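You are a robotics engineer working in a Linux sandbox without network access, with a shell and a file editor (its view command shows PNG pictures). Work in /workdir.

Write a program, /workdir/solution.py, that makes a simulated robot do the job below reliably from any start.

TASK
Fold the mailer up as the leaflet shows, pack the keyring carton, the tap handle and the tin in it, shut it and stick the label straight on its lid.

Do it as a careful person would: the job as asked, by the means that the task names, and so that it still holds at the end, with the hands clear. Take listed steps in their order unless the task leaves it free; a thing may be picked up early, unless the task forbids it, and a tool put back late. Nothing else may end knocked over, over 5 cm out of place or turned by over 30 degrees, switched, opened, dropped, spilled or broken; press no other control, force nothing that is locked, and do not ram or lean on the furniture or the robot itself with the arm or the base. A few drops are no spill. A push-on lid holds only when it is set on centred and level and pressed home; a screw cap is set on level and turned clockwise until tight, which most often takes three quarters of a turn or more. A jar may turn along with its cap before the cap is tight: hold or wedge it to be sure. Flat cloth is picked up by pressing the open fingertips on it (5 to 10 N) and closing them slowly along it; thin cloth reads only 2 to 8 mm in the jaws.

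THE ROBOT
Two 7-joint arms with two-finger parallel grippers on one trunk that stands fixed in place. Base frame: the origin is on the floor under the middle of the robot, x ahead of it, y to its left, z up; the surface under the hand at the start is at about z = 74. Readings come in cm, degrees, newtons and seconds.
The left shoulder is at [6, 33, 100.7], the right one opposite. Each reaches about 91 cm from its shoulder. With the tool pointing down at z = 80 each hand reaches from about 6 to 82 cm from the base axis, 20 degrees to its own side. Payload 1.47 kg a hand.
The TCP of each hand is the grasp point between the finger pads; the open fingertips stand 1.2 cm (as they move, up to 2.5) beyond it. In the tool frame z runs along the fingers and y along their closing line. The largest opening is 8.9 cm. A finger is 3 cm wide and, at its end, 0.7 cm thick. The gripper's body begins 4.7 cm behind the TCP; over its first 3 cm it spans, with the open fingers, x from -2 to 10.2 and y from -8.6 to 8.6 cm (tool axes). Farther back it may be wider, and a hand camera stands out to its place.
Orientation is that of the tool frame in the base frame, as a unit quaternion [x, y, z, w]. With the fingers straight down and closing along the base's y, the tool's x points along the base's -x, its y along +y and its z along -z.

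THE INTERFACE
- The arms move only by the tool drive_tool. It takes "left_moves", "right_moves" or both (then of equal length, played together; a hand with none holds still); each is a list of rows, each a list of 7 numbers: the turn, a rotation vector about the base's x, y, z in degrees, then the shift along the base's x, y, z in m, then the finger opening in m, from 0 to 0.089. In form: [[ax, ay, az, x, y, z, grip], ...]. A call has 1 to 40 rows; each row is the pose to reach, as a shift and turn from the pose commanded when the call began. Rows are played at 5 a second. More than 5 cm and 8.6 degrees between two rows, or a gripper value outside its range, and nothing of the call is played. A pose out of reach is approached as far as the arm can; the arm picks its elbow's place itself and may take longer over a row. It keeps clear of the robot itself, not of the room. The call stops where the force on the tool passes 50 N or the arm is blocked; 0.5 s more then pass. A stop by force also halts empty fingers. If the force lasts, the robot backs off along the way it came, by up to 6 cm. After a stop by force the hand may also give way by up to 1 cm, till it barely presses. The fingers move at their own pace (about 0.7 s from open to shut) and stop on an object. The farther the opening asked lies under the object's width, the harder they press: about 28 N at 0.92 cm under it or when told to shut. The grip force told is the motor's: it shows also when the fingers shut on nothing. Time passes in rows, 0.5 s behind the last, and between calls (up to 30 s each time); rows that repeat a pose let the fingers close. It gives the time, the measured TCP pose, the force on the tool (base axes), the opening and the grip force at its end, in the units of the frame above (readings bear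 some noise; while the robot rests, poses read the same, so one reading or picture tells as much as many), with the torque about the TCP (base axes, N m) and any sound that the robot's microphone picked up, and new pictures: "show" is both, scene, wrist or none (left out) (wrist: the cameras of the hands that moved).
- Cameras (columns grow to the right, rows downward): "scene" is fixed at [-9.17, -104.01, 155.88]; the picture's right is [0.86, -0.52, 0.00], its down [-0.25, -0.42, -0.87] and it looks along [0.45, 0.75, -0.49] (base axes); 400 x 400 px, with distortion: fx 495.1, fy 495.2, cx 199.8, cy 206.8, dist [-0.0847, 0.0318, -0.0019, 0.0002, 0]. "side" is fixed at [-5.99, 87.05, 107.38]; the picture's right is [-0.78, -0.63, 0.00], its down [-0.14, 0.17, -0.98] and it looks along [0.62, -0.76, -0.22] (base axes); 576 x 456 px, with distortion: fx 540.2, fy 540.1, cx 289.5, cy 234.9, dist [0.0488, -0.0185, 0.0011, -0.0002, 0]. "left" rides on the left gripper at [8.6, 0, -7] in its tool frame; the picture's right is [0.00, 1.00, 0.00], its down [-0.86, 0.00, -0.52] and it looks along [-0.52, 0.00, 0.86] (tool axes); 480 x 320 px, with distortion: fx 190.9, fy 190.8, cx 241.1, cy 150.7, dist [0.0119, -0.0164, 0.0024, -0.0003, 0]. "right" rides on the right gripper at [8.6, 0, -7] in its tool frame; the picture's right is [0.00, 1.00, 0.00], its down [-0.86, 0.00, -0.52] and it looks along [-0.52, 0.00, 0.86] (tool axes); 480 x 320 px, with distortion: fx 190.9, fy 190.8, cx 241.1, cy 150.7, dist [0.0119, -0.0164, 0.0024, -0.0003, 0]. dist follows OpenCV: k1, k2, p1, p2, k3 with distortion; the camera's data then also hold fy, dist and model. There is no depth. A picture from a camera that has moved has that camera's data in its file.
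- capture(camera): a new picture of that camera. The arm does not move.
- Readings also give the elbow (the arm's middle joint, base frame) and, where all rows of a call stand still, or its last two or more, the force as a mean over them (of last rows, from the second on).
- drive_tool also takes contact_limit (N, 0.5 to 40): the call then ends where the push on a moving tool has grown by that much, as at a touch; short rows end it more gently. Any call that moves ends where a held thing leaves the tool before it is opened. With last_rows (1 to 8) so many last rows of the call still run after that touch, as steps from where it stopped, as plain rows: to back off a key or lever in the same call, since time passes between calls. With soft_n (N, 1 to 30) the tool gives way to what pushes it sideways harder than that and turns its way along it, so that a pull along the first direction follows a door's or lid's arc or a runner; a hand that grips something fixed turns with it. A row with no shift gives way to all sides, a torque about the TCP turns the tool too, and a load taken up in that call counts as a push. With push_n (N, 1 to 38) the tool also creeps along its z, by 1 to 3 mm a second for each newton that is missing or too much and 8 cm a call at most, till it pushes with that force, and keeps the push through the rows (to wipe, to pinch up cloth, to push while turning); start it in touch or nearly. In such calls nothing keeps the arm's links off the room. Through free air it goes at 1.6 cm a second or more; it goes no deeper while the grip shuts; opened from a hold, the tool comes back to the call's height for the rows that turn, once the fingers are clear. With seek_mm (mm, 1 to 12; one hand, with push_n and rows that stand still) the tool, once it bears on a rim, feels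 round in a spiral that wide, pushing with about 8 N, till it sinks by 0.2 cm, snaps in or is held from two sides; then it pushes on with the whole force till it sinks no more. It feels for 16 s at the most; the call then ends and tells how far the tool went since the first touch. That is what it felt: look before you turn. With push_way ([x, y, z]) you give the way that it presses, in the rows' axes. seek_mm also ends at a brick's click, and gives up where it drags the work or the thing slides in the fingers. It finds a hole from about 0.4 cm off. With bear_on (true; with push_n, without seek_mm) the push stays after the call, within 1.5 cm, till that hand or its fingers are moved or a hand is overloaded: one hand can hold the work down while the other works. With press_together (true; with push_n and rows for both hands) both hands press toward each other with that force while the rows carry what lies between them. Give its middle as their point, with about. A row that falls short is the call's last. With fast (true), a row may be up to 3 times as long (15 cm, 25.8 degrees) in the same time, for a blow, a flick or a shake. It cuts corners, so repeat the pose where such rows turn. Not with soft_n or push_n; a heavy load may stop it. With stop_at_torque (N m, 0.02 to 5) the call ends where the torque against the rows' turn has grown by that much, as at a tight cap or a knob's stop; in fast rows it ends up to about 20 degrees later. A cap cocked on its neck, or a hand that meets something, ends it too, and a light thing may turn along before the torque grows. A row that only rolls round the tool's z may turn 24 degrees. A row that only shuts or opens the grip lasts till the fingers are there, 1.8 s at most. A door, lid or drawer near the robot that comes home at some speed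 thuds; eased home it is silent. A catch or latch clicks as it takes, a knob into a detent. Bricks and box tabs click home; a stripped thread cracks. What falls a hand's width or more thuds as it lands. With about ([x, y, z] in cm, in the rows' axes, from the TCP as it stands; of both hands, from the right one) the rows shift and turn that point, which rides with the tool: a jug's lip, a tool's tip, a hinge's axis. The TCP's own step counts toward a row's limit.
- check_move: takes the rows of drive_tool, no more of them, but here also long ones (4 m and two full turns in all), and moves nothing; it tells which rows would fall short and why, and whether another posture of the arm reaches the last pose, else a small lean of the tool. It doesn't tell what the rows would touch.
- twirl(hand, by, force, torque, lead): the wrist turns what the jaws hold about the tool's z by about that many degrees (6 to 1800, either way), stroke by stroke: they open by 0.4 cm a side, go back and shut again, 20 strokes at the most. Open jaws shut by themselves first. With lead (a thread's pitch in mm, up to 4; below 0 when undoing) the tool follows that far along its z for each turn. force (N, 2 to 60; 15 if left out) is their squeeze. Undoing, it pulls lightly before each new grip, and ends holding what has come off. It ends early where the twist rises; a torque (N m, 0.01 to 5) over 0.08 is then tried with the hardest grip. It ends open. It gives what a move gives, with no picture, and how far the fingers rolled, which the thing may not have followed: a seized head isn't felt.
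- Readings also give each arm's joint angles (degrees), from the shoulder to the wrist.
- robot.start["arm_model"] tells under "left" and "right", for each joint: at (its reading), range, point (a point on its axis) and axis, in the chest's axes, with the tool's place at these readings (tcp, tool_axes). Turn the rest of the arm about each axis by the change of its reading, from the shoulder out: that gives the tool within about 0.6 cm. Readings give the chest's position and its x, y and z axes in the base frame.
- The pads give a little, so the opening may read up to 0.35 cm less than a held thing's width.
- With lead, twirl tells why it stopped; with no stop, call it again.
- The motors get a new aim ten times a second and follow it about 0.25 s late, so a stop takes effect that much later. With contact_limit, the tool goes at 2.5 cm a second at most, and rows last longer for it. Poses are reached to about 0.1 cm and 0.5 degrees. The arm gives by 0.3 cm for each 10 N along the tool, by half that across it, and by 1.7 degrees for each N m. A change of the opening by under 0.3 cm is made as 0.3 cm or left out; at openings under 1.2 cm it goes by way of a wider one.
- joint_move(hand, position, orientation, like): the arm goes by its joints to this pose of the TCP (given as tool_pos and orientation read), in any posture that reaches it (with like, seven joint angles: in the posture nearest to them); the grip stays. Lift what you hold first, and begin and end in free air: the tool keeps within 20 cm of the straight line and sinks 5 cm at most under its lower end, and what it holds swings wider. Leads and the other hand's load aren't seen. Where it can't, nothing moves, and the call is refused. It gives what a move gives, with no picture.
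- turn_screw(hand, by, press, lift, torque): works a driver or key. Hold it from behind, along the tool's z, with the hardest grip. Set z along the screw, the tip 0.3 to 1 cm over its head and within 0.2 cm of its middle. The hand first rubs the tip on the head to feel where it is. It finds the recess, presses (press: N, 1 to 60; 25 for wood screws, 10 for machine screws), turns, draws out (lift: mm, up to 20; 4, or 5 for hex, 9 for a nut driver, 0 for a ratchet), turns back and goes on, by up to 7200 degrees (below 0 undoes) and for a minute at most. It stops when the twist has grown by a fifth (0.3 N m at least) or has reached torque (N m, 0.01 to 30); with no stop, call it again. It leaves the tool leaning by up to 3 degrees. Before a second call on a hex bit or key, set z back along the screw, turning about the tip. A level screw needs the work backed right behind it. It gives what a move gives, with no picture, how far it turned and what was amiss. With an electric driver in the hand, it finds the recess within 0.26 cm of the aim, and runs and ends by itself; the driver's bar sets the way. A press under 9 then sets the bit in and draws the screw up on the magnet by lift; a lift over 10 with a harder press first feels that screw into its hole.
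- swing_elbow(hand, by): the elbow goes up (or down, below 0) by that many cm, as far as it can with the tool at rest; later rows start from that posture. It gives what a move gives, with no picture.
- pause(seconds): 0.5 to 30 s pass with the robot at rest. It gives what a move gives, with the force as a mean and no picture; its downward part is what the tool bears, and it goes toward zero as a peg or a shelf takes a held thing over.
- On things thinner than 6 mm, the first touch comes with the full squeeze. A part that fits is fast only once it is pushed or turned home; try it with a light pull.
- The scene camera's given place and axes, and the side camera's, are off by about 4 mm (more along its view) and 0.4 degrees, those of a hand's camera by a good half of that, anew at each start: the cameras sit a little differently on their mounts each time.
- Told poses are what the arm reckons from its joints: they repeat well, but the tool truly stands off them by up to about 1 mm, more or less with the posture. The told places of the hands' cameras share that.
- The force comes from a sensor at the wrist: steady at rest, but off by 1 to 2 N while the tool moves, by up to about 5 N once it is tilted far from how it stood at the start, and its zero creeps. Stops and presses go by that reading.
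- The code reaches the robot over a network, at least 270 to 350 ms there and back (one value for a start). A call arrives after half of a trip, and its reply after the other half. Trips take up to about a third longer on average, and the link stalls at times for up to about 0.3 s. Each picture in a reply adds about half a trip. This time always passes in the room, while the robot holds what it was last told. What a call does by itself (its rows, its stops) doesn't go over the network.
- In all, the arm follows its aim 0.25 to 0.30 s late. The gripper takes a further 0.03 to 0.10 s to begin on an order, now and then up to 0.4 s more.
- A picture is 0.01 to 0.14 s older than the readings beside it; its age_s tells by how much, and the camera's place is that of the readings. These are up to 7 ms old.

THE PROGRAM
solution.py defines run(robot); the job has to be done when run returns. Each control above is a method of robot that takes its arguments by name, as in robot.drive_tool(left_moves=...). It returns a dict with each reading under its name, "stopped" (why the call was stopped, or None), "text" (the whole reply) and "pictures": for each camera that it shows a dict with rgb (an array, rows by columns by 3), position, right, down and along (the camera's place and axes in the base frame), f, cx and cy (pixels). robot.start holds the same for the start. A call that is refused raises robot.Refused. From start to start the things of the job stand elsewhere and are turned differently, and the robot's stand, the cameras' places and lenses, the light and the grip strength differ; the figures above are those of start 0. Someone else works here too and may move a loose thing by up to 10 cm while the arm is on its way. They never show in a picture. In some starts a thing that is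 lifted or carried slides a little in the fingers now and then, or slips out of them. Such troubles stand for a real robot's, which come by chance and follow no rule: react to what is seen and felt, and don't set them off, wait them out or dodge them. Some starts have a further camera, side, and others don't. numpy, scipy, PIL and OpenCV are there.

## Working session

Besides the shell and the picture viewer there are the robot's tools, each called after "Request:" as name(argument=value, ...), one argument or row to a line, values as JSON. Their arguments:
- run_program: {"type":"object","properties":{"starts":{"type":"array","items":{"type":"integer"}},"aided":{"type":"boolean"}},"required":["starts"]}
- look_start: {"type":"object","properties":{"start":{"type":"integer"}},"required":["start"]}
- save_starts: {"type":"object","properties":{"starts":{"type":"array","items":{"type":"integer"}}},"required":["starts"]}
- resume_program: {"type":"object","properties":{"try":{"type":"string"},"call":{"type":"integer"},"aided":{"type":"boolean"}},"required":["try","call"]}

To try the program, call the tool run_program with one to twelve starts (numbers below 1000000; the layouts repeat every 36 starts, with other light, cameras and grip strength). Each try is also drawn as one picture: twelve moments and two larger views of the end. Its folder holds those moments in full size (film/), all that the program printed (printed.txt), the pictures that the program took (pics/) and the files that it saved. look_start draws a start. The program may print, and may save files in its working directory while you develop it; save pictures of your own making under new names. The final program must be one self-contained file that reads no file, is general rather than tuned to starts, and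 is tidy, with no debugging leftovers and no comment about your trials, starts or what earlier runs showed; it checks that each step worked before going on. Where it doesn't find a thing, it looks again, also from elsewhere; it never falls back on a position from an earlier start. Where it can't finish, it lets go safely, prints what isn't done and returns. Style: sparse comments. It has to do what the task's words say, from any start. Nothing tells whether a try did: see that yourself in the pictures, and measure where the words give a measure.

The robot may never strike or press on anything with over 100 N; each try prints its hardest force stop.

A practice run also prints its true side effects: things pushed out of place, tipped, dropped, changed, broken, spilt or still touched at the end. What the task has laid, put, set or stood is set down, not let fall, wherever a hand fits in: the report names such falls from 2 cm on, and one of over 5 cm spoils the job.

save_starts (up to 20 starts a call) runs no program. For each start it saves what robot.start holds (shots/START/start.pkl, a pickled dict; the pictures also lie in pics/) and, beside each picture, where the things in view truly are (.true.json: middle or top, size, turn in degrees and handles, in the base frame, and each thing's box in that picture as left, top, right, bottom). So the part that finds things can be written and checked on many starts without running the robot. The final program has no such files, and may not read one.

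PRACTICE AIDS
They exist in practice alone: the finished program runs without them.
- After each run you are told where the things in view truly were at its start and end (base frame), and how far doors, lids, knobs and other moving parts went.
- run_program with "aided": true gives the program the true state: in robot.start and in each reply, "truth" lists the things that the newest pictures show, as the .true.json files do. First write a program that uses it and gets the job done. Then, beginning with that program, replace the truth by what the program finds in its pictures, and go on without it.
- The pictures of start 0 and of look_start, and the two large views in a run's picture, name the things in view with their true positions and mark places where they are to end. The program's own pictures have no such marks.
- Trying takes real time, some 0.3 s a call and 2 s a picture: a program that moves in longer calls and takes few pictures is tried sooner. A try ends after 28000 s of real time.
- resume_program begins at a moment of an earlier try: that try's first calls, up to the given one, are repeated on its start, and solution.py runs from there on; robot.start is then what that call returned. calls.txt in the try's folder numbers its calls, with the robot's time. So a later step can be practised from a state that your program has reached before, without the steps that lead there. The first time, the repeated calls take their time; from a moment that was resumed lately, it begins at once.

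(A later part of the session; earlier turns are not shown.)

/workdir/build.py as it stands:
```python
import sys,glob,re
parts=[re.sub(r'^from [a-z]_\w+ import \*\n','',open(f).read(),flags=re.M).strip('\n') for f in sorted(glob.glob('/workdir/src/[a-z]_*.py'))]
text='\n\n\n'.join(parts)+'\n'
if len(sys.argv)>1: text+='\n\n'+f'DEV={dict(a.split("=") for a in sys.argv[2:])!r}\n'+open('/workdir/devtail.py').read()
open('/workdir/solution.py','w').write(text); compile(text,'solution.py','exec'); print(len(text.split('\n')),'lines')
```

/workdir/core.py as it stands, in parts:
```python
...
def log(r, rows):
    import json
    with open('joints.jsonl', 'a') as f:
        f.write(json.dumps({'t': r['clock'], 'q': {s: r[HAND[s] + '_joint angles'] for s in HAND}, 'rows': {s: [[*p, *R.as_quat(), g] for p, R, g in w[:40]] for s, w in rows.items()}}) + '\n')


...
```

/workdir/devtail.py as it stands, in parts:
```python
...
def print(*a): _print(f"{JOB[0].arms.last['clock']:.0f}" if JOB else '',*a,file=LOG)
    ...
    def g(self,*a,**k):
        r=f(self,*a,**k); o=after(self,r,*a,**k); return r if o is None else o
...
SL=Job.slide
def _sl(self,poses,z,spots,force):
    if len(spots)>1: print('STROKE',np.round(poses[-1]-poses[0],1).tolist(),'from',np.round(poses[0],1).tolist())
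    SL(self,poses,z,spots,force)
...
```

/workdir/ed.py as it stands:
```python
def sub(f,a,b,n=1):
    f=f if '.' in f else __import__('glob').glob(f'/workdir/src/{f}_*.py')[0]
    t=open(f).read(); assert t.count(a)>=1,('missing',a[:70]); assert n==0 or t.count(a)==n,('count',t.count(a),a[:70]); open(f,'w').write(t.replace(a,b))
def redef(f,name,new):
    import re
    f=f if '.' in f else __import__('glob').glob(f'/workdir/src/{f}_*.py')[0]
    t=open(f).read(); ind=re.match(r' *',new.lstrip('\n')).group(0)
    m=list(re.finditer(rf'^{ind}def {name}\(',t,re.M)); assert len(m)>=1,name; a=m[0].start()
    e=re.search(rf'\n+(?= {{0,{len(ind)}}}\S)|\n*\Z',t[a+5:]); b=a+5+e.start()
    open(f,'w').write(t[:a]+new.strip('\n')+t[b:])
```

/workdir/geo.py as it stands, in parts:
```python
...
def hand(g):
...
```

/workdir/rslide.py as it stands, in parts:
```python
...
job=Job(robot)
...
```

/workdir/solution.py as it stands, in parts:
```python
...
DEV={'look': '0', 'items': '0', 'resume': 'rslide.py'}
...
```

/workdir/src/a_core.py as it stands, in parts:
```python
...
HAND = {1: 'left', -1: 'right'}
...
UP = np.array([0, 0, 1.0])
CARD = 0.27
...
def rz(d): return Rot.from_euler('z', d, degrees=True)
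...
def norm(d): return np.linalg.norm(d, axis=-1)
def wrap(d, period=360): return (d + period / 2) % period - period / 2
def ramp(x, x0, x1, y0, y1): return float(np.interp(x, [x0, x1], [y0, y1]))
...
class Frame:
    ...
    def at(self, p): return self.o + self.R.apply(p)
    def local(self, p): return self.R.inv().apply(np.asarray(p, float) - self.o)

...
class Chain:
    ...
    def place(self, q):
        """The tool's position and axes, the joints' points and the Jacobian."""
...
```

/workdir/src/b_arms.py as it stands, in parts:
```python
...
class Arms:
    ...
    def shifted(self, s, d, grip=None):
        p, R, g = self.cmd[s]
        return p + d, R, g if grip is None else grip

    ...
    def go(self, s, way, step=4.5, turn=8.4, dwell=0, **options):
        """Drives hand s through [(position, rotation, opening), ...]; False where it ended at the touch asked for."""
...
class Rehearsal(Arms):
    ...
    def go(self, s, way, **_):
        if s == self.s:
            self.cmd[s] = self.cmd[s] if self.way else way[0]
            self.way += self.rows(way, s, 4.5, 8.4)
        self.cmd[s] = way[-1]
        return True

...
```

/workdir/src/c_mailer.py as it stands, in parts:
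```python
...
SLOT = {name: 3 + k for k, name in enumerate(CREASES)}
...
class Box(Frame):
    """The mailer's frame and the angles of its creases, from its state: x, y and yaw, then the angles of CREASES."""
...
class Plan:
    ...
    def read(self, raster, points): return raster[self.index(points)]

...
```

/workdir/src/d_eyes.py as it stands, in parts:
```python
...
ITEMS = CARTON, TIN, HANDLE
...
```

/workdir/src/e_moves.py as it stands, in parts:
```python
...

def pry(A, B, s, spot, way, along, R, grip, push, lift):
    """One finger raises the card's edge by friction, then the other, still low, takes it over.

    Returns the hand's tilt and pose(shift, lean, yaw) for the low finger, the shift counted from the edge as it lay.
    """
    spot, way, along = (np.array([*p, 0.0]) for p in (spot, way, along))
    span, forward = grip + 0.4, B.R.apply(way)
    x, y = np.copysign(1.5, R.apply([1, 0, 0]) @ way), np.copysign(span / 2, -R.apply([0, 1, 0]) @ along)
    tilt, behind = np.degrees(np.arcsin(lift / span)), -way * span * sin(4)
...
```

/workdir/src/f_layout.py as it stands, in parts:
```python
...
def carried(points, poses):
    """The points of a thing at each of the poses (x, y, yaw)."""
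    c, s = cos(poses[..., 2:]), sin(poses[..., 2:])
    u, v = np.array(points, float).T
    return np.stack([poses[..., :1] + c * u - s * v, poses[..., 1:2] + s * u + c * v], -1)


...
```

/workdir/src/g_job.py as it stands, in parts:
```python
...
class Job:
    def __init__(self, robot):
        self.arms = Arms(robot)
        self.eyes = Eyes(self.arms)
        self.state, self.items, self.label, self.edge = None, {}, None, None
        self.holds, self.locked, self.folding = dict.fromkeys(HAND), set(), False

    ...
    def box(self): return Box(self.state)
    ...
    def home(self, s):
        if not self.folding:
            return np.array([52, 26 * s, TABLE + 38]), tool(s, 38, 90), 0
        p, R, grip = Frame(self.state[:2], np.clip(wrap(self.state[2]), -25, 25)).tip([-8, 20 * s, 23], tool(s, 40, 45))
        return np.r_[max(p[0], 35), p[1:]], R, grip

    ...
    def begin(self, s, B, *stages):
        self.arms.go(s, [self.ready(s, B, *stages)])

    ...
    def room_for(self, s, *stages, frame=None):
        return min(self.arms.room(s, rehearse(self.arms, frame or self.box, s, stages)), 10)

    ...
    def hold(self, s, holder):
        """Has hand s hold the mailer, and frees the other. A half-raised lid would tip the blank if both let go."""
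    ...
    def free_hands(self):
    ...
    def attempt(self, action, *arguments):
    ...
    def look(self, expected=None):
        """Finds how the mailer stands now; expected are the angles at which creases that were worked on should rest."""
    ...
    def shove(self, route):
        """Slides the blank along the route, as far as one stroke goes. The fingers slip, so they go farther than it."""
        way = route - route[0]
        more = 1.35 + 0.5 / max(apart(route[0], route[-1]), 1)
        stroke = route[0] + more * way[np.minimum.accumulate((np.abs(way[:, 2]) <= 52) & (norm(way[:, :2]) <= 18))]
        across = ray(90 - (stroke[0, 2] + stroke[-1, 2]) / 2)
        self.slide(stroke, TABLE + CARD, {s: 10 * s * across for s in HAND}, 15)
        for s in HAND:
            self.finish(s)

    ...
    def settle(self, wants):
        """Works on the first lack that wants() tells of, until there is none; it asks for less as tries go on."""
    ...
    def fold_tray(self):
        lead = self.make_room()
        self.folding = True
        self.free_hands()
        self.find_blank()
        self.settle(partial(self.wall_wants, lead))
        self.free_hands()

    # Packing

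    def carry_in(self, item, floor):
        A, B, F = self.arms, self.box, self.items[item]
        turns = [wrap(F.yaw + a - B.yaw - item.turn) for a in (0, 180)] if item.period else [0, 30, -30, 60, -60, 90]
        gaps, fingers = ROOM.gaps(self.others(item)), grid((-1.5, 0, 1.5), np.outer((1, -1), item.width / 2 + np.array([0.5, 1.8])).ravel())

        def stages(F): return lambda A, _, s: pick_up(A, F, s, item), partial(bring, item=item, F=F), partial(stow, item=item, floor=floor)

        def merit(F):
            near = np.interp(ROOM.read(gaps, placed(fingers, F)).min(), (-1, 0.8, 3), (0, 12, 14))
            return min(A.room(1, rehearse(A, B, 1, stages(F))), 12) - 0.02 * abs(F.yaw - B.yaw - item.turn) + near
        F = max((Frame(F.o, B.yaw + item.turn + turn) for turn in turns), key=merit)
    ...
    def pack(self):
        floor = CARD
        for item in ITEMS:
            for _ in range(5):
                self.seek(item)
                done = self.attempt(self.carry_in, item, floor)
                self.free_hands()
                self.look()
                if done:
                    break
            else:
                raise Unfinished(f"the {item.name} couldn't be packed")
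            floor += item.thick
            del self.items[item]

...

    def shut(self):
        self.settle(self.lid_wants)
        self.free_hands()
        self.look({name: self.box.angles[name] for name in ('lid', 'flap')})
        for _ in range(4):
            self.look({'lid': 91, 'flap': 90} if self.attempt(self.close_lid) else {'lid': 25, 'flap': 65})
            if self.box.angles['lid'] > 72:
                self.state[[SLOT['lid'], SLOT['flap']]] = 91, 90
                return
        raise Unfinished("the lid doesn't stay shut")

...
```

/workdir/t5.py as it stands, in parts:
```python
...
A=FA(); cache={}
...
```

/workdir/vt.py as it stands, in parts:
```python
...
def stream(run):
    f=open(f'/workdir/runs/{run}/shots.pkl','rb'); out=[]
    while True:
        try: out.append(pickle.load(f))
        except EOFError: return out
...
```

```bash
cd /workdir; grep -h "GOAL" runs/075_start222/log.txt; grep -hE "LOOK|look" runs/075_start222/log.txt | tail -4 | cut -c1-200; python3 - <<'E'
from vt import *
import os,re
for r in sorted(os.listdir('runs')):
    if r[:3] not in ('070','071','072','073','074','075'): continue
    try: S=stream(r); g=re.findall(r'GOAL.*',open(f'runs/{r}/log.txt').read())
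    except Exception: continue
    L=[d for d in S if not isinstance(d,dict)]
    if not g or len(L)<5: continue
    T=[d[3] for d in L]; w=[t for t in T if t[SLOT['flap']]>30 and t[SLOT['lid']]<60]
    tr=[t for t in T if min(t[SLOT['inner',1]],t[SLOT['inner',-1]])>70]
    print(r,g[0][5:40],'first',T[0][:3].round(1),'tray',tr[0][:3].round(1) if tr else None,'flap',w[0][:3].round(1) if w else None,'end',T[-1][:3].round(1))
E
```

```text
12 GOAL [49.0, 10.5, 5.0] 1 room 10 edge 40.75
1060 LOOK @50.4,13.9,7 q0.84 L=-2? TF=45
1094 LOOK @50.5,14.1,8 q0.83 L=63 TF=110
1105 LOOK @50.4,14.1,9 q0.96 L=81? TF=110?
1173 LOOK @50.5,14.1,9 q0.96
070_start180 [44.0, 9.0, -10.0] 1 room 9 edge 26 first [ 44.6  10.4 350.7] tray [ 45.9  10.6 351. ] flap [ 46.1  10.5 351. ] end [ 46.8  10.4 365.2]
070_start181 [42.0, 1.5, -5.0] -1 room 9 edge 31 first [ 42.    1.8 356.3] tray [ 43.2   1.6 355. ] flap [ 43.6   1.3 354. ] end [ 43.4   1.5 356. ]
070_start183 [48.0, 12.0, 0.0] 1 room 10 edge 40 first [47.3 11.8 -1.8] tray [48.7 12.2  1. ] flap [49. 12.  1.] end [48. 12.  8.]
070_start189 [50.0, 12.0, 5.0] 1 room 10 edge 45 first [50.3 12.2  4.3] tray [52.  12.6  6. ] flap [52.3 12.3  6. ] end [52.2 12.4  8.3]
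070_start196 [47.0, 16.5, -5.0] 1 room 10 edge 3 first [ 46.8  18.5 351. ] tray None flap None end [ 47.4  19.2 353.2]
070_start197 [45.0, 22.5, -5.0] 1 room 8 edge 35 first [ 44.9  22.8 355.1] tray [ 45.6  23.3 357. ] flap [ 45.6  22.8 357. ] end [ 45.4  22.7 355.1]
070_start204 [45.0, 1.5, 5.0] 1 room 10 edge 35. first [46.   0.5  2.2] tray [46.9  0.8  3. ] flap [47.1  0.2  3. ] end [47.1  0.7  6.2]
070_start209 [42.0, 1.5, -5.0] -1 room 9 edge 31 first [ 41.2   1.9 356. ] tray [ 42.8   1.5 354. ] flap [ 43.1   1.  354. ] end [ 43.9   1.5 383.3]
070_start210 [45.0, 1.5, 0.0] 1 room 10 edge 36. first [44.8  2.4  2.8] tray [46.3  2.7  4. ] flap [46.7  2.3  4. ] end [46.5  2.4  5.5]
070_start211 [47.0, 3.0, 5.0] 1 room 10 edge 30. first [47.8  2.6  5.5] tray [48.8  2.8  6. ] flap [49.1  2.2  6. ] end [48.6  2.2  8.3]
070_start215 [49.0, 10.5, 5.0] 1 room 10 edge 40 first [49.4 11.   5.9] tray [51.  11.1  7. ] flap [51.5 10.8  7. ] end [53.  12.6 53.7]
074_start194 [45.0, -4.5, 0.0] -1 room 10 edge 3 first [44.8 -4.4 -3.1] tray [47.4 -5.  -5. ] flap [47.8 -4.9 -4. ] end [47.5 -4.8 -3.1]
074_start220 [47.0, 9.0, 0.0] 1 room 10 edge 31. first [47.2 10.4  0.3] tray [48.7 10.7  1. ] flap [49.3 10.1  1. ] end [49.1 10.2  3.1]
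074_start221 [41.0, 6.0, -5.0] 1 room 6 edge 31. first [ 42.    6.2 354.1] tray [ 43.    6.6 355. ] flap [ 42.9   1.8 365. ] end [ 42.9   1.6 365.5]
074_start222 [49.0, 10.5, 5.0] 1 room 10 edge 40 first [48.4 12.9  6.4] tray None flap None end [50.9 15.3  3. ]
074_start224 [48.0, 7.5, 5.0] 1 room 10 edge 31. first [49.   8.2  1.2] tray [53.2  7.5 -0.9] flap None end [53.6  7.6 -3. ]
074_start226 [43.0, 16.5, -15.0] 1 room 8 edge 2 first [ 44.6  19.1 346.1] tray [ 45.4  19.4 348. ] flap [ 45.5  19.  347. ] end [ 45.3  18.8 345.1]
074_start227 [44.0, 13.5, -5.0] 1 room 6 edge 26 first [ 45.4  15.  354.7] tray [ 46.6  15.9 356. ] flap [ 46.7  15.9 356. ] end [ 46.5  15.8 353.8]
074_start228 [46.0, 7.5, -15.0] -1 room 5 edge 2 first [ 46.6   7.  345.4] tray [ 47.1   7.1 343. ] flap [ 47.3   6.9 343. ] end [ 46.9   6.8 340.6]
074_start229 [49.0, -9.0, -5.0] -1 room 10 edge  first [ 49.2  -8.6 356. ] tray [ 49.6  -9.  354. ] flap [ 49.7  -9.1 354. ] end [ 49.6  -9.1 352.3]
074_start231 [47.0, 15.0, 0.0] 1 room 10 edge 26 first [ 47.3  15.4 356.6] tray [ 50.1  15.7 358. ] flap [ 50.3  15.8 358. ] end [ 50.1  15.7 356.9]
074_start234 [43.0, 15.0, -15.0] 1 room 9 edge 2 first [ 43.3  16.2 341.3] tray [ 44.9  16.6 343. ] flap [ 45.1  16.7 343. ] end [ 44.8  16.7 342.2]
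074_start235 [49.0, 10.5, 5.0] 1 room 9 edge 40. first [49.3 10.5  5.5] tray [50.2 11.1  7. ] flap [50.5 11.5  7. ] end [49.9 11.5  9.9]
075_start196 [47.0, 16.5, -5.0] 1 room 10 edge 3 first [ 46.9  19.3 352. ] tray [ 49.4  20.2 351. ] flap [ 49.5  20.2 350. ] end [ 49.4  20.  347.6]
075_start221 [41.0, 6.0, -5.0] 1 room 6 edge 31. first [ 40.6   5.9 354.7] tray [ 43.3   6.6 353. ] flap [ 43.7   6.9 353. ] end [ 43.2   7.  355.4]
075_start222 [49.0, 10.5, 5.0] 1 room 10 edge 40 first [48.6 12.8  6.4] tray [50.1 13.9  7. ] flap [50.5 13.9  7. ] end [50.6 14.1  8.7]
075_start224 [42.0, 3.0, -5.0] -1 room 8 edge 31 first [40.4  3.1 -2.2] tray [43.   2.6 -2. ] flap [43.2  2.5 -2. ] end [42.9  2.8  0. ]
075_start240 [45.0, 1.5, 5.0] 1 room 10 edge 35. first [46.1  0.5  2.4] tray [48.7  1.4 -0. ] flap [48.9  1.7 -0. ] end [48.8  1.8  0.9]
075_start241 [44.0, 4.5, 0.0] 1 room 9 edge 26.0 first [43.1  5.6 -1.8] tray [45.9  6.3 -4. ] flap [46.3  6.1 -4. ] end [46.8  6.3 12.7]
075_start242 [45.0, 22.5, -10.0] 1 room 8 edge 3 first [ 45.3  22.3 349.5] tray [ 47.   23.1 349. ] flap [ 47.2  22.9 349. ] end [ 46.6  23.  345.7]
075_start243 [47.0, 13.5, 0.0] 1 room 10 edge 36 first [47.4 14.8  1.5] tray [49.9 15.9 -0. ] flap [50.2 16.  -1. ] end [50.  15.6 -3.4]
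075_start244 [49.0, 10.5, 5.0] 1 room 10 edge 41 first [49.5 10.1  4.3] tray [52.2 11.3  5. ] flap [52.7 11.3  5. ] end [52.2 11.4  7.7]
075_start245 [42.0, 1.5, -5.0] -1 room 9 edge 31 first [41.7  3.4 -2.8] tray [47.5  3.3 -2. ] flap [48.   2.7 -2. ] end [48.5  2.9 13. ]
075_start246 [45.0, 1.5, 0.0] 1 room 10 edge 35. first [44.8  2.5  2.2] tray [46.5  3.   0. ] flap [47.   2.9 -1. ] end [47.2  3.2  1.5]
075_start35 [49.0, 10.5, 5.0] 1 room 10 edge 41 first [48.7 11.1  6.5] tray [52.4 12.6  5. ] flap [52.8 13.2  5. ] end [53.7 14.2 47.8]
```

```bash
cd /workdir; cat t34.py; cat src/f_layout.py | sed -n 1,130p
```

```text
from t33 import *
from itertools import product
which=sys.argv[1:]
def rooms(name):
    B=j.box
    if name=='tuck':
        def stages(s): return lambda A, *_: tuck_flap(A, B, s), lambda A, *_: press_lid(A, B, -s)
        return max(min(j.room_for(h,*stages(s)) for h in HAND) for s in HAND)
    if name=='flap': return max(min(j.room_for(s,fold_flap),j.room_for(-s,hold_wall)) for s in HAND)
    if name=='wing': return min(j.room_for(s,fold_wing) for s in HAND)
    if name=='wall': return min(j.room_for(s,hold_wall) for s in HAND)
    if name=='stow': return min(j.room_for(1,partial(stow,item=i,floor=2)) for i in (CARTON,HANDLE))
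    if name=='side': return min(j.room_for(s,lift_side,roll_side,close_side,seat_side) for s in HAND)
    if name=='front': return min(j.room_for(s,hold_front) for s in HAND)
    if name=='press': return max(j.room_for(s,press_lid) for s in HAND)
for name in which:
    print(name,'rows y -8,2,12,22; blocks psi -12,-6,0,6,12; x 42,51,53,55,57')
    for y in (-8,2,12,22):
        line=''
        for psi in (-12,-6,0,6,12):
            for x in (42,51,53,55,57):
                j.state=mk(x,y,psi); line+=f'{max(rooms(name),-9):3.0f}'
            line+=' |'
        print(line,flush=True)
from e_moves import *


ROOM, ABOUT = Plan((10, -70), (100, 140), 0.5), Plan((-35, -55), (90, 110), 0.5)
PIVOT = 3.5


def carried(points, poses):
    """The points of a thing at each of the poses (x, y, yaw)."""
    c, s = cos(poses[..., 2:]), sin(poses[..., 2:])
    u, v = np.array(points, float).T
    return np.stack([poses[..., :1] + c * u - s * v, poses[..., 1:2] + s * u + c * v], -1)


def seen_from(poses, points):
    """The points in the frames of the poses."""
    c, s = cos(poses[..., 2:]), sin(poses[..., 2:])
    x, y = points[:, 0] - poses[..., :1], points[:, 1] - poses[..., 1:2]
    return np.stack([c * x + s * y, c * y - s * x], -1)


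def apart(a, b): return norm(np.r_[a[:2] - b[:2], 0.28 * wrap(a[2] - b[2])])
def lack(value, least): return np.maximum(least - value, 0)
def grid(*axes): return np.stack(np.meshgrid(*axes, indexing='ij'), -1).reshape(-1, len(axes)).astype(float)


class Layout:
    """Plans where the blank is folded, how it gets there and where the items wait meanwhile."""

    def __init__(self, arms, edge, end, label, leaflet):
        self.edge, self.end, self.leaflet = edge, end, leaflet
        self.fixed = np.minimum(ROOM.gaps([placed(FEEDER, label)]), leaflet)
        self.feeder = np.concatenate([placed(rim(outline, 1.5)[0], label) for outline in (FEEDER, LABEL)])
        points = np.concatenate([rim(outline, 2)[0] for outline in BLANK])
        self.blank = points[ABOUT.read(ABOUT.gaps(BLANK), points) > -1.2]
        self.tall, self.low = {}, {}
        for lead in HAND:
            points = self.hand_points(arms, lead)
            self.tall[lead] = ABOUT.distances(ABOUT.marked(points[points[:, 2] < LABEL_Z]))
            self.low[lead] = np.minimum(ABOUT.distances(ABOUT.marked(points[points[:, 2] < TABLE + 2.6])),
                                        ABOUT.gaps(BLANK + [rectangle(-5, 15, -22, 22)]))

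    def hand_points(self, arms, lead):
        """Where the hands pass while folding, if the hand lead raises the back wall."""
        stages = [(lift_front, lead), (lift_back, lead), (fold_back, lead)]
        stages += [(stage, s) for s in HAND for stage in (hold_side, fold_back_ear, fold_front_ear, lift_side)]
        points = []
        for stage, s in stages:
            for p, R, grip in rehearse(arms, Box(np.zeros(3 + len(CREASES))), s, [stage]):
                for part in hand_solids(grip):
                    points.append(p + R.apply(np.linspace(part[:, None], part[None], 6).reshape(-1, 3)))
        return np.concatenate(points)

    def faults(self, poses, lead, spare):
        """By how much the blank's poses (x, y, yaw) lack the room for the folding, with that much to spare."""
        rests = carried(mirrored([(-5.15, 9.33), (-4.3, 19.5), (-2.7, 25.5)]), poses)[..., 0].min(1) - self.edge
        front = carried([(-13.5, 2 * lead), (-13.5, 6 * lead)], poses)[..., 0] - self.edge
        gaps = [rests, ROOM.read(self.fixed, carried(self.blank, poses)).min(1), poses[:, 0] - 38.5, 55.5 - poses[:, 0],
                ABOUT.read(self.tall[lead], seen_from(poses, self.feeder)).min(1),
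                2 * (65.8 - norm(carried([(21.2, 9.9 * lead)], poses)[:, 0] - SHOULDER[lead]))]
        astride = np.minimum(lack(front.min(1), 1 + spare), lack(-front.max(1), 1 + spare))
        return sum(lack(gap, spare) for gap in gaps) + 0.5 * astride + 0.3 * lack(25, np.abs(wrap(poses[:, 2])))

    def work_places(self, now, items):
        """Poses for the folding, each with the hand that is to raise the back wall; the best first."""
        poses = np.r_[[now], grid(range(40, 55), np.arange(-9, 25, 1.5), range(-25, 26, 5))]
        x, y, yaw = poses.T
        usual = 0.025 * (x - 46) ** 2 + 0.01 * (y - 2) ** 2 + 0.004 * wrap(yaw) ** 2 + 1.5 * (np.arange(len(poses)) > 0)
        costs = []
        for lead in HAND:
            crowded = sum(ABOUT.read(self.low[lead], seen_from(poses, self.outline(item, F))).min(1) < 1.5 for item, F in items.items())
            costs.append(4 * self.faults(poses, lead, 1.5) + 0.7 * self.faults(poses, lead, 3.5) + usual + 0.7 * crowded)
        sides, places = np.unravel_index(np.argsort(costs, axis=None)[:200], np.shape(costs))
        return [(costs[side][k], poses[k], list(HAND)[side]) for side, k in zip(sides, places)]

    def outline(self, item, F): return placed(rim(item.outline, 0.7)[0], F)

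    def route(self, now, goal, items):
        """The blank's poses on its way: to a free spot, round there, and on to the goal; as poses of the pivot."""
        start, end = (np.r_[carried([(PIVOT, 0)], pose)[0], pose[2]] for pose in (now, goal))
        short, routes = wrap(end[2] - start[2]), []
        for turn in (short, short - np.copysign(360, short))[:1 + (abs(short) > 60)]:
            end = np.r_[end[:2], start[2] + turn]
            routes.append(np.linspace(start, end, 37))
            for spot in grid(range(42, 72, 3), range(-15, 28, 3)):
                for early, late in ((0, 1), (1, 1), (0, 0)):
                    a, b = np.r_[spot, start[2] + early * turn], np.r_[spot, start[2] + late * turn]
                    legs = (start, a, b, end) if early != late else (start, (start + a) / 2, a, end)
                    routes.append(np.r_[[start], np.concatenate([np.linspace(p, q, 13)[1:] for p, q in zip(legs, legs[1:])])])
        routes = np.array(routes)
        points, steps = carried(self.blank - [PIVOT, 0], routes), norm(np.diff(routes, axis=1) * [1, 1, 0.25])
        faults = lack(ROOM.read(self.fixed, points).min(2), 2) ** 2 + lack(routes[..., 0], self.edge + 6)
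        faults += lack(76, np.maximum(*(norm(routes[..., :2] - shoulder) for shoulder in SHOULDER.values())))
        crowded = sum(ROOM.read(ROOM.gaps([placed(item.outline, F)]), points).min((1, 2)) < 1 for item, F in items.items())
        return routes[np.argmin((faults[:, 1:] * steps).sum(1) * 3 + steps.sum(1) + 8 * crowded)]

    def next_drag(self, now, goal, lead, route, items):
        """(item, spot) of the next item to be drawn out of the way or nearer to the left arm, or None."""
        def blank(poses): return ROOM.gaps([placed(outline, Frame(pose[:2], pose[2])) for pose in poses for outline in BLANK])
        swept, lying = blank([np.r_[carried([(-PIVOT, 0)], pose)[0], pose[2]] for pose in route]), blank([now])
        taken = np.minimum(swept, ABOUT.read(self.low[lead], seen_from(goal[None], ROOM.points(0)[..., :2].reshape(-1, 2))).reshape(ROOM.shape))
        spots = grid(np.arange(self.edge + 4, 70, 1.5), np.arange(12, min(self.end - 4, 60), 1.5))
        shapes = {item: placed(rim(item.outline, 1)[0], F) - F.o[:2] for item, F in items.items()}

        def faults(item, at, others, spare):
            points, reach = at[..., None, :] + shapes[item], norm(at - SHOULDER[1])
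            on_table = np.minimum(points[..., 0] - self.edge, self.end - points[..., 1]).min(-1)
            return (3 * lack(ROOM.read(taken, points).min(-1), 1 + spare) + lack(ROOM.read(others, points).min(-1), 2.3 + spare)
                    + 2 * lack(ROOM.read(self.leaflet, at), 8 + spare) + lack(64 - 2 * spare, reach)
                    + spare * (0.3 * lack(reach, 36) + 4 * lack(on_table, 2.5)))

        def plan(places, movable):
            """(cost, first drag) of the best drags, one at most for each of the movable items."""
            others = {item: ROOM.gaps([placed(other.outline, F) for other, F in places.items() if other is not item]) for item in movable}
            stays = [[faults(item, places[item].o[:2], others[item], spare) for spare in (0, 1.2)] for item in movable]
            best = sum(cost for need, cost in stays if need > 0.3), None
            for item in movable if best[0] else ():
                F = places[item]
                costs = 0.5 + 0.03 * norm(spots - F.o[:2]) + faults(item, spots, others[item], 1.2)
                near = np.flatnonzero(costs < best[0])
                gaps = ROOM.read(np.minimum(others[item], lying), np.linspace(F.o[:2], spots[near], 16)[..., None, :] + shapes[item]).min(2)
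                costs[near] += 8 * lack(gaps.min(0), np.minimum(gaps[0] - 0.4, 1))
                for _ in range(5 if len(movable) > 1 else 1):
                    k = costs.argmin()
                    if costs[k] < best[0]:
                        rest = plan(places | {item: Frame(spots[k], F.yaw)}, [other for other in movable if other is not item])[0]
                        best = min(best, (costs[k] + rest, (item, spots[k])), key=lambda choice: choice[0])
                    costs[norm(spots - spots[k]) < 6] = np.inf
            return best
        return plan(items, list(items))[1]
```

```bash
cd /workdir; python3 - <<'E'
from ed import *
redef('g','slide','''
    def slide(self, poses, z, spots, force, pace=0.9):
        """Takes a thing through the poses (x, y, yaw) by pressing on it; spots tells where, for each hand."""
        lengths = np.cumsum(np.r_[0, norm(np.diff(poses, axis=0) * [1, 1, 0.25]) + 1e-6])
        rows = np.arange(min(int(lengths[-1] / pace) + 8, 40))
        marks = np.cumsum(np.minimum(np.minimum(rows, len(rows) - rows), 5))
        poses = np.stack([np.interp(marks / marks[-1], lengths / lengths[-1], part) for part in poses.T], 1)
        paths = {s: np.c_[carried([spot], poses)[:, 0], np.full(len(poses), z)] for s, spot in spots.items()}
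        for s in paths:
            self.begin(s, None, lambda A, *_: slide(A, paths, force))
        slide(self.arms, paths, force)
''')
sub('g',"(norm(way[:, :2]) <= 18))]","(norm(way[:, :2]) <= 12))]")
sub('g',"{s: 10 * s * across for s in HAND}, 15)","{s: 10 * s * across for s in HAND}, 15, 0.5)")
sub('g',"self.state, self.items, self.label, self.edge = None, {}, None, None","self.state, self.items, self.label, self.edge, self.place = None, {}, None, None, None")
sub('g',"self.holds, self.locked, self.folding = dict.fromkeys(HAND), set(), False","self.holds, self.locked = dict.fromkeys(HAND), set()")
sub('g',"        if not self.folding:\n","        if self.place is None:\n")
sub('g',"        self.folding = True\n","        self.place = self.box\n")
sub('g',"""        self.settle(partial(self.wall_wants, lead))
        self.free_hands()
""","""        self.settle(partial(self.wall_wants, lead))
        self.free_hands()

    def carry_tray(self, s):
        self.hold(s, hold_wall)
        shift_tray(self.arms, self.box, s, self.place)
        self.state[:3] = *self.place.o[:2], self.place.yaw

    def fetch_tray(self):
        \"\"\"The tray creeps as it is worked on. Before it gets out of reach it is drawn back to where the folding began.\"\"\"
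        if norm(self.box.o - self.place.o) > ramp(self.box.o[0], 47, 52, 6, 2):
            self.attempt(self.carry_tray, max(HAND, key=lambda s: self.room_for(s, hold_wall)))
            self.free_hands()
            self.look()
""")
sub('g',"""        floor = CARD
        for item in ITEMS:""","""        self.fetch_tray()
        floor = CARD
        for item in ITEMS:""")
sub('g',"""    def shut(self):
""","""    def shut(self):
        self.fetch_tray()
""")
sub('e',"""def pry(A, B""","""def shift_tray(A, B, s, goal):
    \"\"\"Takes the tray to the goal by the wall that is held.\"\"\"
    p, R, grip = A.shifted(s, 0.5 * UP)
    A.go(s, [(p, R, grip), (goal.at(B.local(p)), rz(wrap(goal.yaw - B.yaw)) * R, grip)], step=0.7, turn=2, dwell=1)


def pry(A, B""")
E
grep -n "folding" devtail.py fake2.py t33.py src/g_job.py | head -20; sed -n 1,60p src/a_core.py; grep -n "class Box" -A12 src/c_mailer.py; cat devtail.py | head -150
```

```text
devtail.py:62:    job.state,job.eyes.mounts,job.edge,job.label,job.locked,job.folding=d['state'],d['mounts'],d['edge'],fr(d['label']),d['locked'],True
t33.py:5:R=Fake(0); j=Job(R); j.folding=True
src/g_job.py:233:        """The pose for the folding, the hand that is to lead, and the arms' room there."""
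src/g_job.py:243:        """Brings the blank and the items to where the folding can be done; returns the hand that is to lead."""
src/g_job.py:349:        """The tray creeps as it is worked on. Before it gets out of reach it is drawn back to where the folding began."""
src/g_job.py:506:    steps = [('folding the mailer', job.fold_tray), ('packing', job.pack),
"""Folds a cardboard mailer, packs three things in it, shuts it and labels it.

Lengths are in cm and angles in degrees. The mailer's frame has its origin under the middle of the base,
u toward the lid, v to the left and h up. s is 1 for the left hand or side and -1 for the right.
"""
import re
from collections import Counter
from contextlib import suppress
from dataclasses import dataclass
from functools import partial

import cv2
import numpy as np
from scipy.spatial.transform import Rotation as Rot

TABLE = 74.0
HAND = {1: 'left', -1: 'right'}
SHOULDER = {1: np.array([6, 33]), -1: np.array([6, -33])}
DOWN = Rot.from_quat([0, 1, 0, 0])
UP = np.array([0, 0, 1.0])
CARD = 0.27
HALF_U, HALF_V, EAR_V, WALL = 5.15, 9.33, 9.0, 6.83
OUTER, TOP, INNER, LID, FLAP = 6.79, 0.7, 6.58, 9.94, 6.08


class Trouble(Exception):
    """A move went wrong; the step may be tried again."""


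class Unfinished(Exception):
    """The job can't go on."""


def rx(d): return Rot.from_euler('x', d, degrees=True)
def ry(d): return Rot.from_euler('y', d, degrees=True)
def rz(d): return Rot.from_euler('z', d, degrees=True)
def cos(d): return np.cos(np.radians(d))
def sin(d): return np.sin(np.radians(d))
def ray(d): return np.array([cos(d), sin(d)])
def bearing(d): return np.degrees(np.arctan2(d[1], d[0]))
def norm(d): return np.linalg.norm(d, axis=-1)
def wrap(d, period=360): return (d + period / 2) % period - period / 2
def ramp(x, x0, x1, y0, y1): return float(np.interp(x, [x0, x1], [y0, y1]))
def not_within(x, low, high): return x < low or x > high


def tool(s, lean=0, roll=0, pitch=0):
    """Hand s leans to its own side and (pitch) to the robot; roll 0 has the camera in front, 90 inward."""
    return ry(-pitch) * rx(-s * lean) * rz(s * roll) * DOWN


def tip_length(grip):
    return float(np.interp(grip, [0, 3, 6, 7.5, 8.9], [2.45, 2.47, 2.08, 1.72, 1.2]))


class Frame:
    def __init__(self, origin, yaw, z=TABLE):
        self.o = np.array([origin[0], origin[1], z], float)
        self.yaw = yaw
        self.R = rz(yaw)
34:class Box(Frame):
35-    """The mailer's frame and the angles of its creases, from its state: x, y and yaw, then the angles of CREASES."""
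36-
37-    def __init__(self, state):
38-        super().__init__(state[:2], state[2])
39-        self.angles = dict(zip(CREASES, state[3:]))
40-
41-
42-class Plan:
43-    """A raster of a level area: cell (i, j) lies at corner + (i, j) * cell."""
44-
45-    def __init__(self, corner, size, cell):
46-        self.corner, self.cell = np.array(corner, float), cell
import pickle, sys, traceback, time
_print=print
LOG=open('log.txt','a',buffering=1); SHOTS=[]; T={}; JOB=[]
def print(*a): _print(f"{JOB[0].arms.last['clock']:.0f}" if JOB else '',*a,file=LOG)
def shout(*a): print(*a); _print(*a)
NAMES={'front':'front wall','back':'back wall','lid':'lid','flap':'tuck flap'}
for _s in HAND:
    for _k,_n in (('outer','outer wall'),('top','wall top'),('inner','inner wall'),('front ear','front ear'),('back ear','back ear'),('wing','lid wing')): NAMES[_k,_s]=f'{HAND[_s]} {_n}'
def short(c): return ''.join(w[0] for w in NAMES[c].split()).upper()
def truth_of(r):
    t=r.get('truth') or []
    if isinstance(t,dict): t=t.get('things',t)
    return {x['name']:x for x in t}
def _take(self,name):
    A=self.arms; r=A.robot.capture(camera=name); pic=r['pictures'][name]; T.update(truth_of(r))
    d=dict(name=name,pic=pic,truth=truth_of(r),q={s:A.joints(s) for s in HAND},pose={s:(A.pose(s)[0],A.pose(s)[1].as_quat(),A.opening(s)) for s in HAND},
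           tag=' '.join(f.name for f in traceback.extract_stack()[-3:-1]),clock=A.last['clock'],state=None if JOB[0].state is None else JOB[0].state.copy())
    SHOTS.append(d)
    with open('shots.pkl','ab') as f: pickle.dump(d,f)
    return self.view(name,pic)
Eyes.take=_take
def true_state(state):
    st=state.copy(); known=[]
    for k,c in enumerate(CREASES):
        if 'mailer '+NAMES[c] in T: st[3+k]=T['mailer '+NAMES[c]]['now']; known.append(c)
    l,r,m=T.get('mailer left outer wall'),T.get('mailer right outer wall'),T.get('mailer')
    if l and r:
        a,b=np.array(l['pivot'][:2]),np.array(r['pivot'][:2]); st[:2]=(a+b)/2; st[2]+=wrap(bearing(a-b)-90-st[2])
    elif m: st[:2]=m['centre'][:2]; st[2]+=wrap(m['yaw']+90-st[2],180)
    if l or r or m: known.append('pose')
    return st,known
def note(*a):
    with open('shots.pkl','ab') as f: pickle.dump(a,f)
def _look(self,expected=None):
    expected=expected or {}; before=self.state.copy(); T.clear(); t0=time.process_time(); flush(); QUAL.clear()
    try: LOOK(self,expected)
    except Unfinished:
        if not T: raise
        print('LOST')
    t0=time.process_time()-t0
    if DEV.get('pics'):
        for name in ['scene'][:int(DEV['pics'])]: self.eyes.take(name)
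    st,known=true_state(self.state); note('look',before,expected,st,known,self.state.copy()); save(self)
    out=[f'{short(c)}={self.state[3+k]:.0f}'+('?' if c not in known and T else f'({st[3+k]:.0f})' if abs(st[3+k]-self.state[3+k])>3 else '') for k,c in enumerate(CREASES) if c in expected or abs(st[3+k]-before[3+k])>7 or abs(st[3+k]-self.state[3+k])>7]
    e=self.state[:3]-st[:3]
    print('LOOK @%.1f,%.1f,%.0f'%tuple(self.state[:3]),'q'+'/'.join(f'{q:.2f}' for q in QUAL),*(['err %.1f,%.1f,%.1f'%tuple(e)] if norm(e*[1,1,.2])>.25 else []),*(['tilt',T['mailer']['tilt']] if T.get('mailer',{}).get('tilt') else []),*out,*([f'cpu{t0:.0f}'] if t0>6 else []))
    if DEV.get('look','1')=='1':
        bad=np.abs(st-self.state)>np.r_[.6,.6,3,np.full(len(CREASES),12)]
        if bad.any(): print('  OVERRIDE',np.flatnonzero(bad).tolist()); self.state=np.where(bad,st,self.state)
QUAL=[]
def save(job):
    fr=lambda F: F and (F.o,F.yaw)
    with open('jobs.pkl','ab') as f: pickle.dump(dict(clock=job.arms.last['clock'],state=job.state,mounts=job.eyes.mounts,edge=job.edge,label=fr(job.label),locked=job.locked,
        items={i.name:fr(F) for i,F in job.items.items()},holds={s:h and (h[0].__name__,np.r_[h[1].o[:2],h[1].yaw]) for s,h in job.holds.items()},grips={s:job.arms.cmd[s][2] for s in HAND}),f)
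def revive(robot,run):
    f=open(f'/workdir/runs/{run}/jobs.pkl','rb'); d=None
    while True:
        try: e=pickle.load(f)
        except EOFError: break
        if d is None or e['clock']<=robot.start['clock']+1: d=e
    job=Job(robot); fr=lambda x: x and Frame(x[0],x[1],x[0][2])
    job.state,job.eyes.mounts,job.edge,job.label,job.locked,job.folding=d['state'],d['mounts'],d['edge'],fr(d['label']),d['locked'],True
    job.items={i:fr(d['items'][i.name]) for i in ITEMS if i.name in d['items']}
    job.holds={s:h and (globals()[h[0]],Box(np.r_[h[1],np.zeros(16)])) for s,h in d['holds'].items()}
    for c in job.arms.chains.values(): c.feeder=job.label.at([4.5,0,0])[:2]
    for s in HAND: job.arms.cmd[s]=(*job.arms.cmd[s][:2],d['grips'][s])
    return job
def ticket(tag):
    import os
    for k in range(999):
        try: os.makedirs(f'/tmp/tickets/{tag}_{k}'); return k
        except FileExistsError: pass
LOOK=Job.look; Job.look=_look
def watch(cls,name,after):
    f=getattr(cls,name)
    def g(self,*a,**k):
        r=f(self,*a,**k); o=after(self,r,*a,**k); return r if o is None else o
    setattr(cls,name,g)
watch(Eyes,'quality',lambda self,r,*a: QUAL.append(r))
def off(F,name,period,add=0):
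    t=T.get(name)
    return f"off {F.o[0]-t['centre'][0]:.1f},{F.o[1]-t['centre'][1]:.1f},{wrap(F.yaw-t['yaw']-add,period or 1):.0f}" if t and F else ''
def _item(self,r,item,*a,**k):
    print(' ',sys._getframe(1).f_locals['f'].__name__,item.name,*(f'{x:.2f}' if not isinstance(x,Frame) else '@%.1f,%.1f,%.0f %s'%(*x.o[:2],x.yaw,off(x,item.name,item.period)) for x in r))
    t=T.get(item.name)
    if t and DEV.get('items','1')=='1':
        F=[x for x in r if isinstance(x,Frame)][0]; G=Frame(t['centre'],t['yaw'],F.o[2])
        if norm(F.o-G.o)<1 and (r[0] is F or r[0]>0.45): return
        print('  OVERRIDE item')
        return (G,1) if r[0] is F else (1,G)
watch(Eyes,'find_item',_item); watch(Eyes,'fit_item',_item)
def _label(self,r,*a,**k): print('  label',*(f'{x:.2f}' if not isinstance(x,Frame) else '@%.1f,%.1f,%.0f %s'%(*x.o[:2],x.yaw,off(x,'label',180,90)) for x in r if x is not None))
watch(Eyes,'find_label',_label); watch(Eyes,'fit_label',_label)
FB=Job.find_blank
def _fb(self): T.clear(); FB(self)
Job.find_blank=_fb
def _blank(self,r,*a):
    print('BLANK',None if r is None else np.round(r[:3],1).tolist(),*([] if r is None or not T else ['err',np.round(r[:3]-true_state(r)[0][:3],1).tolist()]))
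watch(Eyes,'find_blank',_blank)
watch(Job,'work_place',lambda self,r,*a: print('GOAL',r[0].tolist(),r[1],f'room {r[2]:.0f}','edge',self.edge))
watch(Layout,'next_drag',lambda self,r,*a: r and print('DRAG',r[0].name,r[1].tolist()))
SL=Job.slide
def _sl(self,poses,z,spots,force):
    if len(spots)>1: print('STROKE',np.round(poses[-1]-poses[0],1).tolist(),'from',np.round(poses[0],1).tolist())
    SL(self,poses,z,spots,force)
Job.slide=_sl
watch(Job,'label_grasp',lambda self,r: print('GRASP',r))
SAB=Counter()
watch(Eyes,'held_off',lambda self,r,*a: print('  held_off %.1f %.2f'%r))
GO=Arms.go; TOG=Arms.together; TRACE=[]
def _tog(self,rows,**k): return traced(self,list(rows)[0],lambda: TOG(self,rows,**k),len(rows)>1)
def _go(self,s,way,*a,**k): return traced(self,s,lambda: GO(self,s,way,*a,**k))
Arms.together=_tog
def traced(self,s,call,both=False):
    f=sys._getframe(2); who=f.f_code.co_name; heard=self.heard
    if who in ('pry','press'): who=f.f_back.f_code.co_name
    try: return call()
    finally:
        if who in STAGES:
            F=(JOB[0].box.R.inv().apply(self.force(s)) if JOB[0].state is not None else self.force(s))
            if not TRACE or TRACE[0]!=(who,s): flush(); TRACE.append((who,s))
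            TRACE.append(','.join(f'{v:.0f}' for v in F).replace('-0','0')+('*' if self.heard!=heard else '')+(f'g{self.opening(s):.1f}' if abs(self.opening(s)-self.cmd[s][2])>0.25 else ''))
            if both: TRACE[-1]+='/'+','.join(f'{v:.0f}' for v in JOB[0].box.R.inv().apply(self.force(-s)))
            if DEV.get('snap') and who in DEV['snap'].split(','):
                keep=dict(T); T.clear()
                for name in [HAND[s],HAND[-s],'scene']:
                    if not all('mailer '+NAMES[k,s] in T for k in ('outer','top','inner')): JOB[0].eyes.take(name)
                st,known=true_state(JOB[0].state); T.clear(); T.update(keep)
                TRACE.append('['+' '.join(f'{short(c)}{st[3+k]:.0f}' for k,c in enumerate(CREASES) if c in known and abs(st[3+k]-JOB[0].state[3+k])>4)+']')
            if DEV.get('sab') and who=='roll_side':
                SAB[s]+=1
                if SAB[s]==(4 if not JOB[0].locked else 1): raise Trouble('SABOTAGE')
        else: flush()
def flush():
    if TRACE: print(' ',TRACE[0][0],'LR'[TRACE[0][1]<0],*TRACE[1:]); TRACE.clear()
Arms.go=_go
STAGES={n for n,f in list(globals().items()) if callable(f) and getattr(f,'__code__',None) and f.__code__.co_varnames[:1]==('A',)}
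class Spy:
    def __init__(self,robot): self.r=robot; self.start=robot.start; self.Refused=robot.Refused
    def __getattr__(self,n): return getattr(self.r,n)
    def joint_move(self,**k):
        try: r=self.r.joint_move(**k); d=np.abs(np.array(r[k['hand']+'_joint angles'])-k['like']).max(); print('  joint_move',k['hand'],r['stopped'] or (f'off{d:.0f}' if d>6 else '')); return r
        except self.Refused as e: print('  joint_move refused',str(e)[:100]); raise
    def swing_elbow(self,**k):
        r=self.r.swing_elbow(**k); print('  swing',k['hand'],f"{k['by']:.0f}",r['stopped'] or ''); return r
    def drive_tool(self,**k):
        r=self.r.drive_tool(**k)
        if r['stopped'] and 'as much as was asked' not in r['stopped']: flush(); print('  STOP',r['stopped'].replace('the force on the tool passed its limit','').split('(the readings')[0].split('; the comm')[0][:150],*[np.round(r[h+'_ft_force']).tolist() for h in HAND.values()],*[np.round(r[h+'_joint angles']).astype(int).tolist() for h in HAND.values() if 'left the tool' not in r['stopped'] and h in r['stopped'][:40]])
        for l in r['text'].split('\n'):
            if 'out of reach' in l: flush(); print('  SHORT',l[:150],{h:r[h+'_joint angles'] for h in HAND.values() if h+'_moves' in k})
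```

```bash
cd /workdir; python3 - <<'E'
from ed import *
sub('devtail.py',"job.locked,job.folding=d['state'],d['mounts'],d['edge'],fr(d['label']),d['locked'],True","job.locked,job.place=d['state'],d['mounts'],d['edge'],fr(d['label']),d['locked'],fr(d.get('place')) or Box(d['state'])")
sub('devtail.py',"locked=job.locked,\n","locked=job.locked,place=fr(job.place),\n")
sub('devtail.py',"def _sl(self,poses,z,spots,force):","def _sl(self,poses,z,spots,*a):")
sub('devtail.py',"SL(self,poses,z,spots,force)\n","SL(self,poses,z,spots,*a)\n")
sub('devtail.py',"SAB=Counter()\n","""SAB=Counter()
if DEV.get('fetch'):
    def _fetch(self):
        print('FETCH',np.round(self.state[:3],1),'to',np.round(self.place.o[:2],1),round(self.place.yaw,1))
        if norm(self.box.o - self.place.o) > 1.2 or not self.items:
            self.attempt(self.carry_tray, max(HAND, key=lambda s: self.room_for(s, hold_wall))); self.free_hands(); self.look()
    Job.fetch_tray=_fetch
""")
sub('t33.py',"j.folding=True","j.place=Frame((46,0),0)")
E
python3 build.py; cat fake2.py | head -70
```

```text
1905 lines
import g0
from lay import *
import g_job
from g_job import *
import t5
class Fake:
    class Refused(Exception): pass
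    def __init__(f,start):
        f.start=pickle.load(open(f'/workdir/shots/{start}/start.pkl','rb')); r=f.start
        f.ch={s:Chain(s,r['arm_model'][HAND[s]],r['chest position']) for s in HAND}
        f.q={s:np.array([r[HAND[s]+'_joint angles']],float) for s in HAND}
        f.p={s:(np.array(r[HAND[s]+'_tool_pos'],float),Rot.from_quat(r[HAND[s]+'_orientation']),8.9) for s in HAND}
        f.t=0; f.bad={}; f.jm=0; f.near={}
    def reply(f):
        r={'stopped':None,'text':'heard: click','clock':f.t,'pictures':{}}
        for s,h in HAND.items():
            r.update({h+'_tool_pos':f.p[s][0],h+'_orientation':f.p[s][1].as_quat(),h+'_opening':np.nan,h+'_ft_force':[np.nan]*3,h+'_joint angles':f.q[s][0]})
        return r
    def who(f):
        fr=sys._getframe(3); names=[]
        while fr: names.append(fr.f_code.co_name); fr=fr.f_back
        names=[n for n in names if n not in('go','send','together','prepare','attempt','held_work','pry','press','<lambda>','drive_tool')]
        return '<'.join(names[:3] if names[0] in('travel',) else names[:1])
    def put(f,s,pose):
        c=f.ch[s]; room=c.follow(f.q[s],[pose])[0]; q0=f.q[s][0]; f.q[s],ok,P,SQ=c.reach(f.q[s],pose); f.p[s]=pose; q=f.q[s][0]; P=P[0]
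        if room<0: 
            m={**{f'j{i+1}':min(q[i]-c.limits[i,0],c.limits[i,1]-q[i]) for i in range(7)},'reach':90 if ok[0] else -90,'str':q[3]-30,'bent':2*(168-q[3]),'sing':110*np.sqrt(np.linalg.eigvalsh(SQ)[0,0])-3,'fast':35-np.abs(q-q0).max(),'ez':2*(P[3,2]-92),'ey':2*(s*P[3,1]-12),'wz':4*(P[5,2]-84.5)}
            k=f.who()+'LR'[s<0]; f.bad[k]=min(f.bad.get(k,(99,)),(round(room),min(m,key=m.get)))
    def drive_tool(f,left_moves=None,right_moves=None,push_n=None,push_way=None,**kw):
        for s,w in ((1,left_moves),(-1,right_moves)):
          P=f.p[s]
          for r in w or []:
            extra=np.array(push_way)*0.8 if push_n and not push_way[2] else 0
            f.put(s,(P[0]+np.array(r[3:6])*100+extra,Rot.from_rotvec(np.radians(r[:3]))*P[1],r[6]*100))
        f.t+=0.9+0.2*len(left_moves or right_moves)
        return f.reply()
    def joint_move(f,hand,position,orientation,like):
        s=1 if hand=='left' else -1; pose=(np.array(position),Rot.from_quat(orientation),f.p[s][2])
        f.q[s]=f.ch[s].reach(np.array([like],float),pose,60)[0]; f.p[s]=pose; f.t+=3; f.jm+=1
        return f.reply()
def sim(st):
    B,I,L,xe=layout(st); R=Fake(st); t0=time.time()
    class J(Job):
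        def survey(j):
            for s in HAND: j.travel(s,[(np.array([52,24*s,TABLE+38]),tool(s,0,90),0)]); j.go_home(s)
            j.state=np.r_[B.o[:2],B.yaw,np.zeros(16)]; j.items=dict(I); j.label=L; j.edge=xe
            for c in [*j.arms.chains.values(),*R.ch.values()]: c.feeder=L.at([4.5,0,0])[:2]
            return Layout(j.arms,xe,END[st],L,t5.leaflet(st,B,I))
        def seek(j,item): j.travel(1,[overhead(1,j.items[item].o)])
        def seek_label(j): j.travel(-1,[overhead(-1,j.label.o)])
        def find_blank(j): pass
        def slide(j,poses,z,spots,*a):
            Job.slide(j,poses,z,spots,*a)
            if len(spots)==2 and z<76:
                p=poses[0]+0.7*(poses[-1]-poses[0]); j.state[:3]=*carried([(-PIVOT,0)],p)[0],p[2]; out.append('S')
        def slid(j,item): return 0,0
        def work_place(j,l): r=Job.work_place(j,l); out.append(f'{r[0].round().tolist()}{r[1]}r{r[2]:.0f}'.replace('.0','').replace(' ','')); return r
        def label_on_lid(j): return True
        def label_grasp(j): r=Job.label_grasp(j); out.append(r); return r
        def look(j,e=None):
            for c,a in (e or {}).items(): j.state[3+CREASES.index(c)]=a
    out=[]; g_job.Job=J; g_job.print=lambda *a: None if a[0].startswith('The mailer is') else out.append(a); run(R); g_job.Job=Job
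    print(st,f'T{R.t:.0f} jm{R.jm} cpu{time.time()-t0:.0f}',*out,R.bad,flush=True)
if __name__=='__main__':
    for st in map(int,sys.argv[1:]): sim(st)
```

Request:
save_starts(
  starts=[576,577,578,579,580,581,582,583,584,585,586,587,588,589,590,591,592,593,594,595],
)

```text
shots/576: start.pkl, pics/000_scene.true.json, pics/000_right.true.json, pics/000_left.true.json, pics/000_side.true.json
shots/577: start.pkl, pics/000_scene.true.json, pics/000_right.true.json, pics/000_left.true.json, pics/000_side.true.json
shots/578: start.pkl, pics/000_scene.true.json, pics/000_right.true.json, pics/000_left.true.json, pics/000_side.true.json
shots/579: start.pkl, pics/000_scene.true.json, pics/000_right.true.json, pics/000_left.true.json, pics/000_side.true.json
shots/580: start.pkl, pics/000_scene.true.json, pics/000_right.true.json, pics/000_left.true.json, pics/000_side.true.json
shots/581: start.pkl, pics/000_scene.true.json, pics/000_right.true.json, pics/000_left.true.json, pics/000_side.true.json
shots/582: start.pkl, pics/000_scene.true.json, pics/000_right.true.json, pics/000_left.true.json, pics/000_side.true.json
shots/583: start.pkl, pics/000_scene.true.json, pics/000_right.true.json, pics/000_left.true.json, pics/000_side.true.json
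shots/584: start.pkl, pics/000_scene.true.json, pics/000_right.true.json, pics/000_left.true.json, pics/000_side.true.json
shots/585: start.pkl, pics/000_scene.true.json, pics/000_right.true.json, pics/000_left.true.json, pics/000_side.true.json
shots/586: start.pkl, pics/000_scene.true.json, pics/000_right.true.json, pics/000_left.true.json, pics/000_side.true.json
shots/587: start.pkl, pics/000_scene.true.json, pics/000_right.true.json, pics/000_left.true.json, pics/000_side.true.json
shots/588: start.pkl, pics/000_scene.true.json, pics/000_right.true.json, pics/000_left.true.json, pics/000_side.true.json
shots/589: start.pkl, pics/000_scene.true.json, pics/000_right.true.json, pics/000_left.true.json, pics/000_side.true.json
shots/590: start.pkl, pics/000_scene.true.json, pics/000_right.true.json, pics/000_left.true.json, pics/000_side.true.json
shots/591: start.pkl, pics/000_scene.true.json, pics/000_right.true.json, pics/000_left.true.json, pics/000_side.true.json
shots/592: start.pkl, pics/000_scene.true.json, pics/000_right.true.json, pics/000_left.true.json, pics/000_side.true.json
shots/593: start.pkl, pics/000_scene.true.json, pics/000_right.true.json, pics/000_left.true.json, pics/000_side.true.json
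shots/594: start.pkl, pics/000_scene.true.json, pics/000_right.true.json, pics/000_left.true.json, pics/000_side.true.json
shots/595: start.pkl, pics/000_scene.true.json, pics/000_right.true.json, pics/000_left.true.json, pics/000_side.true.json
```

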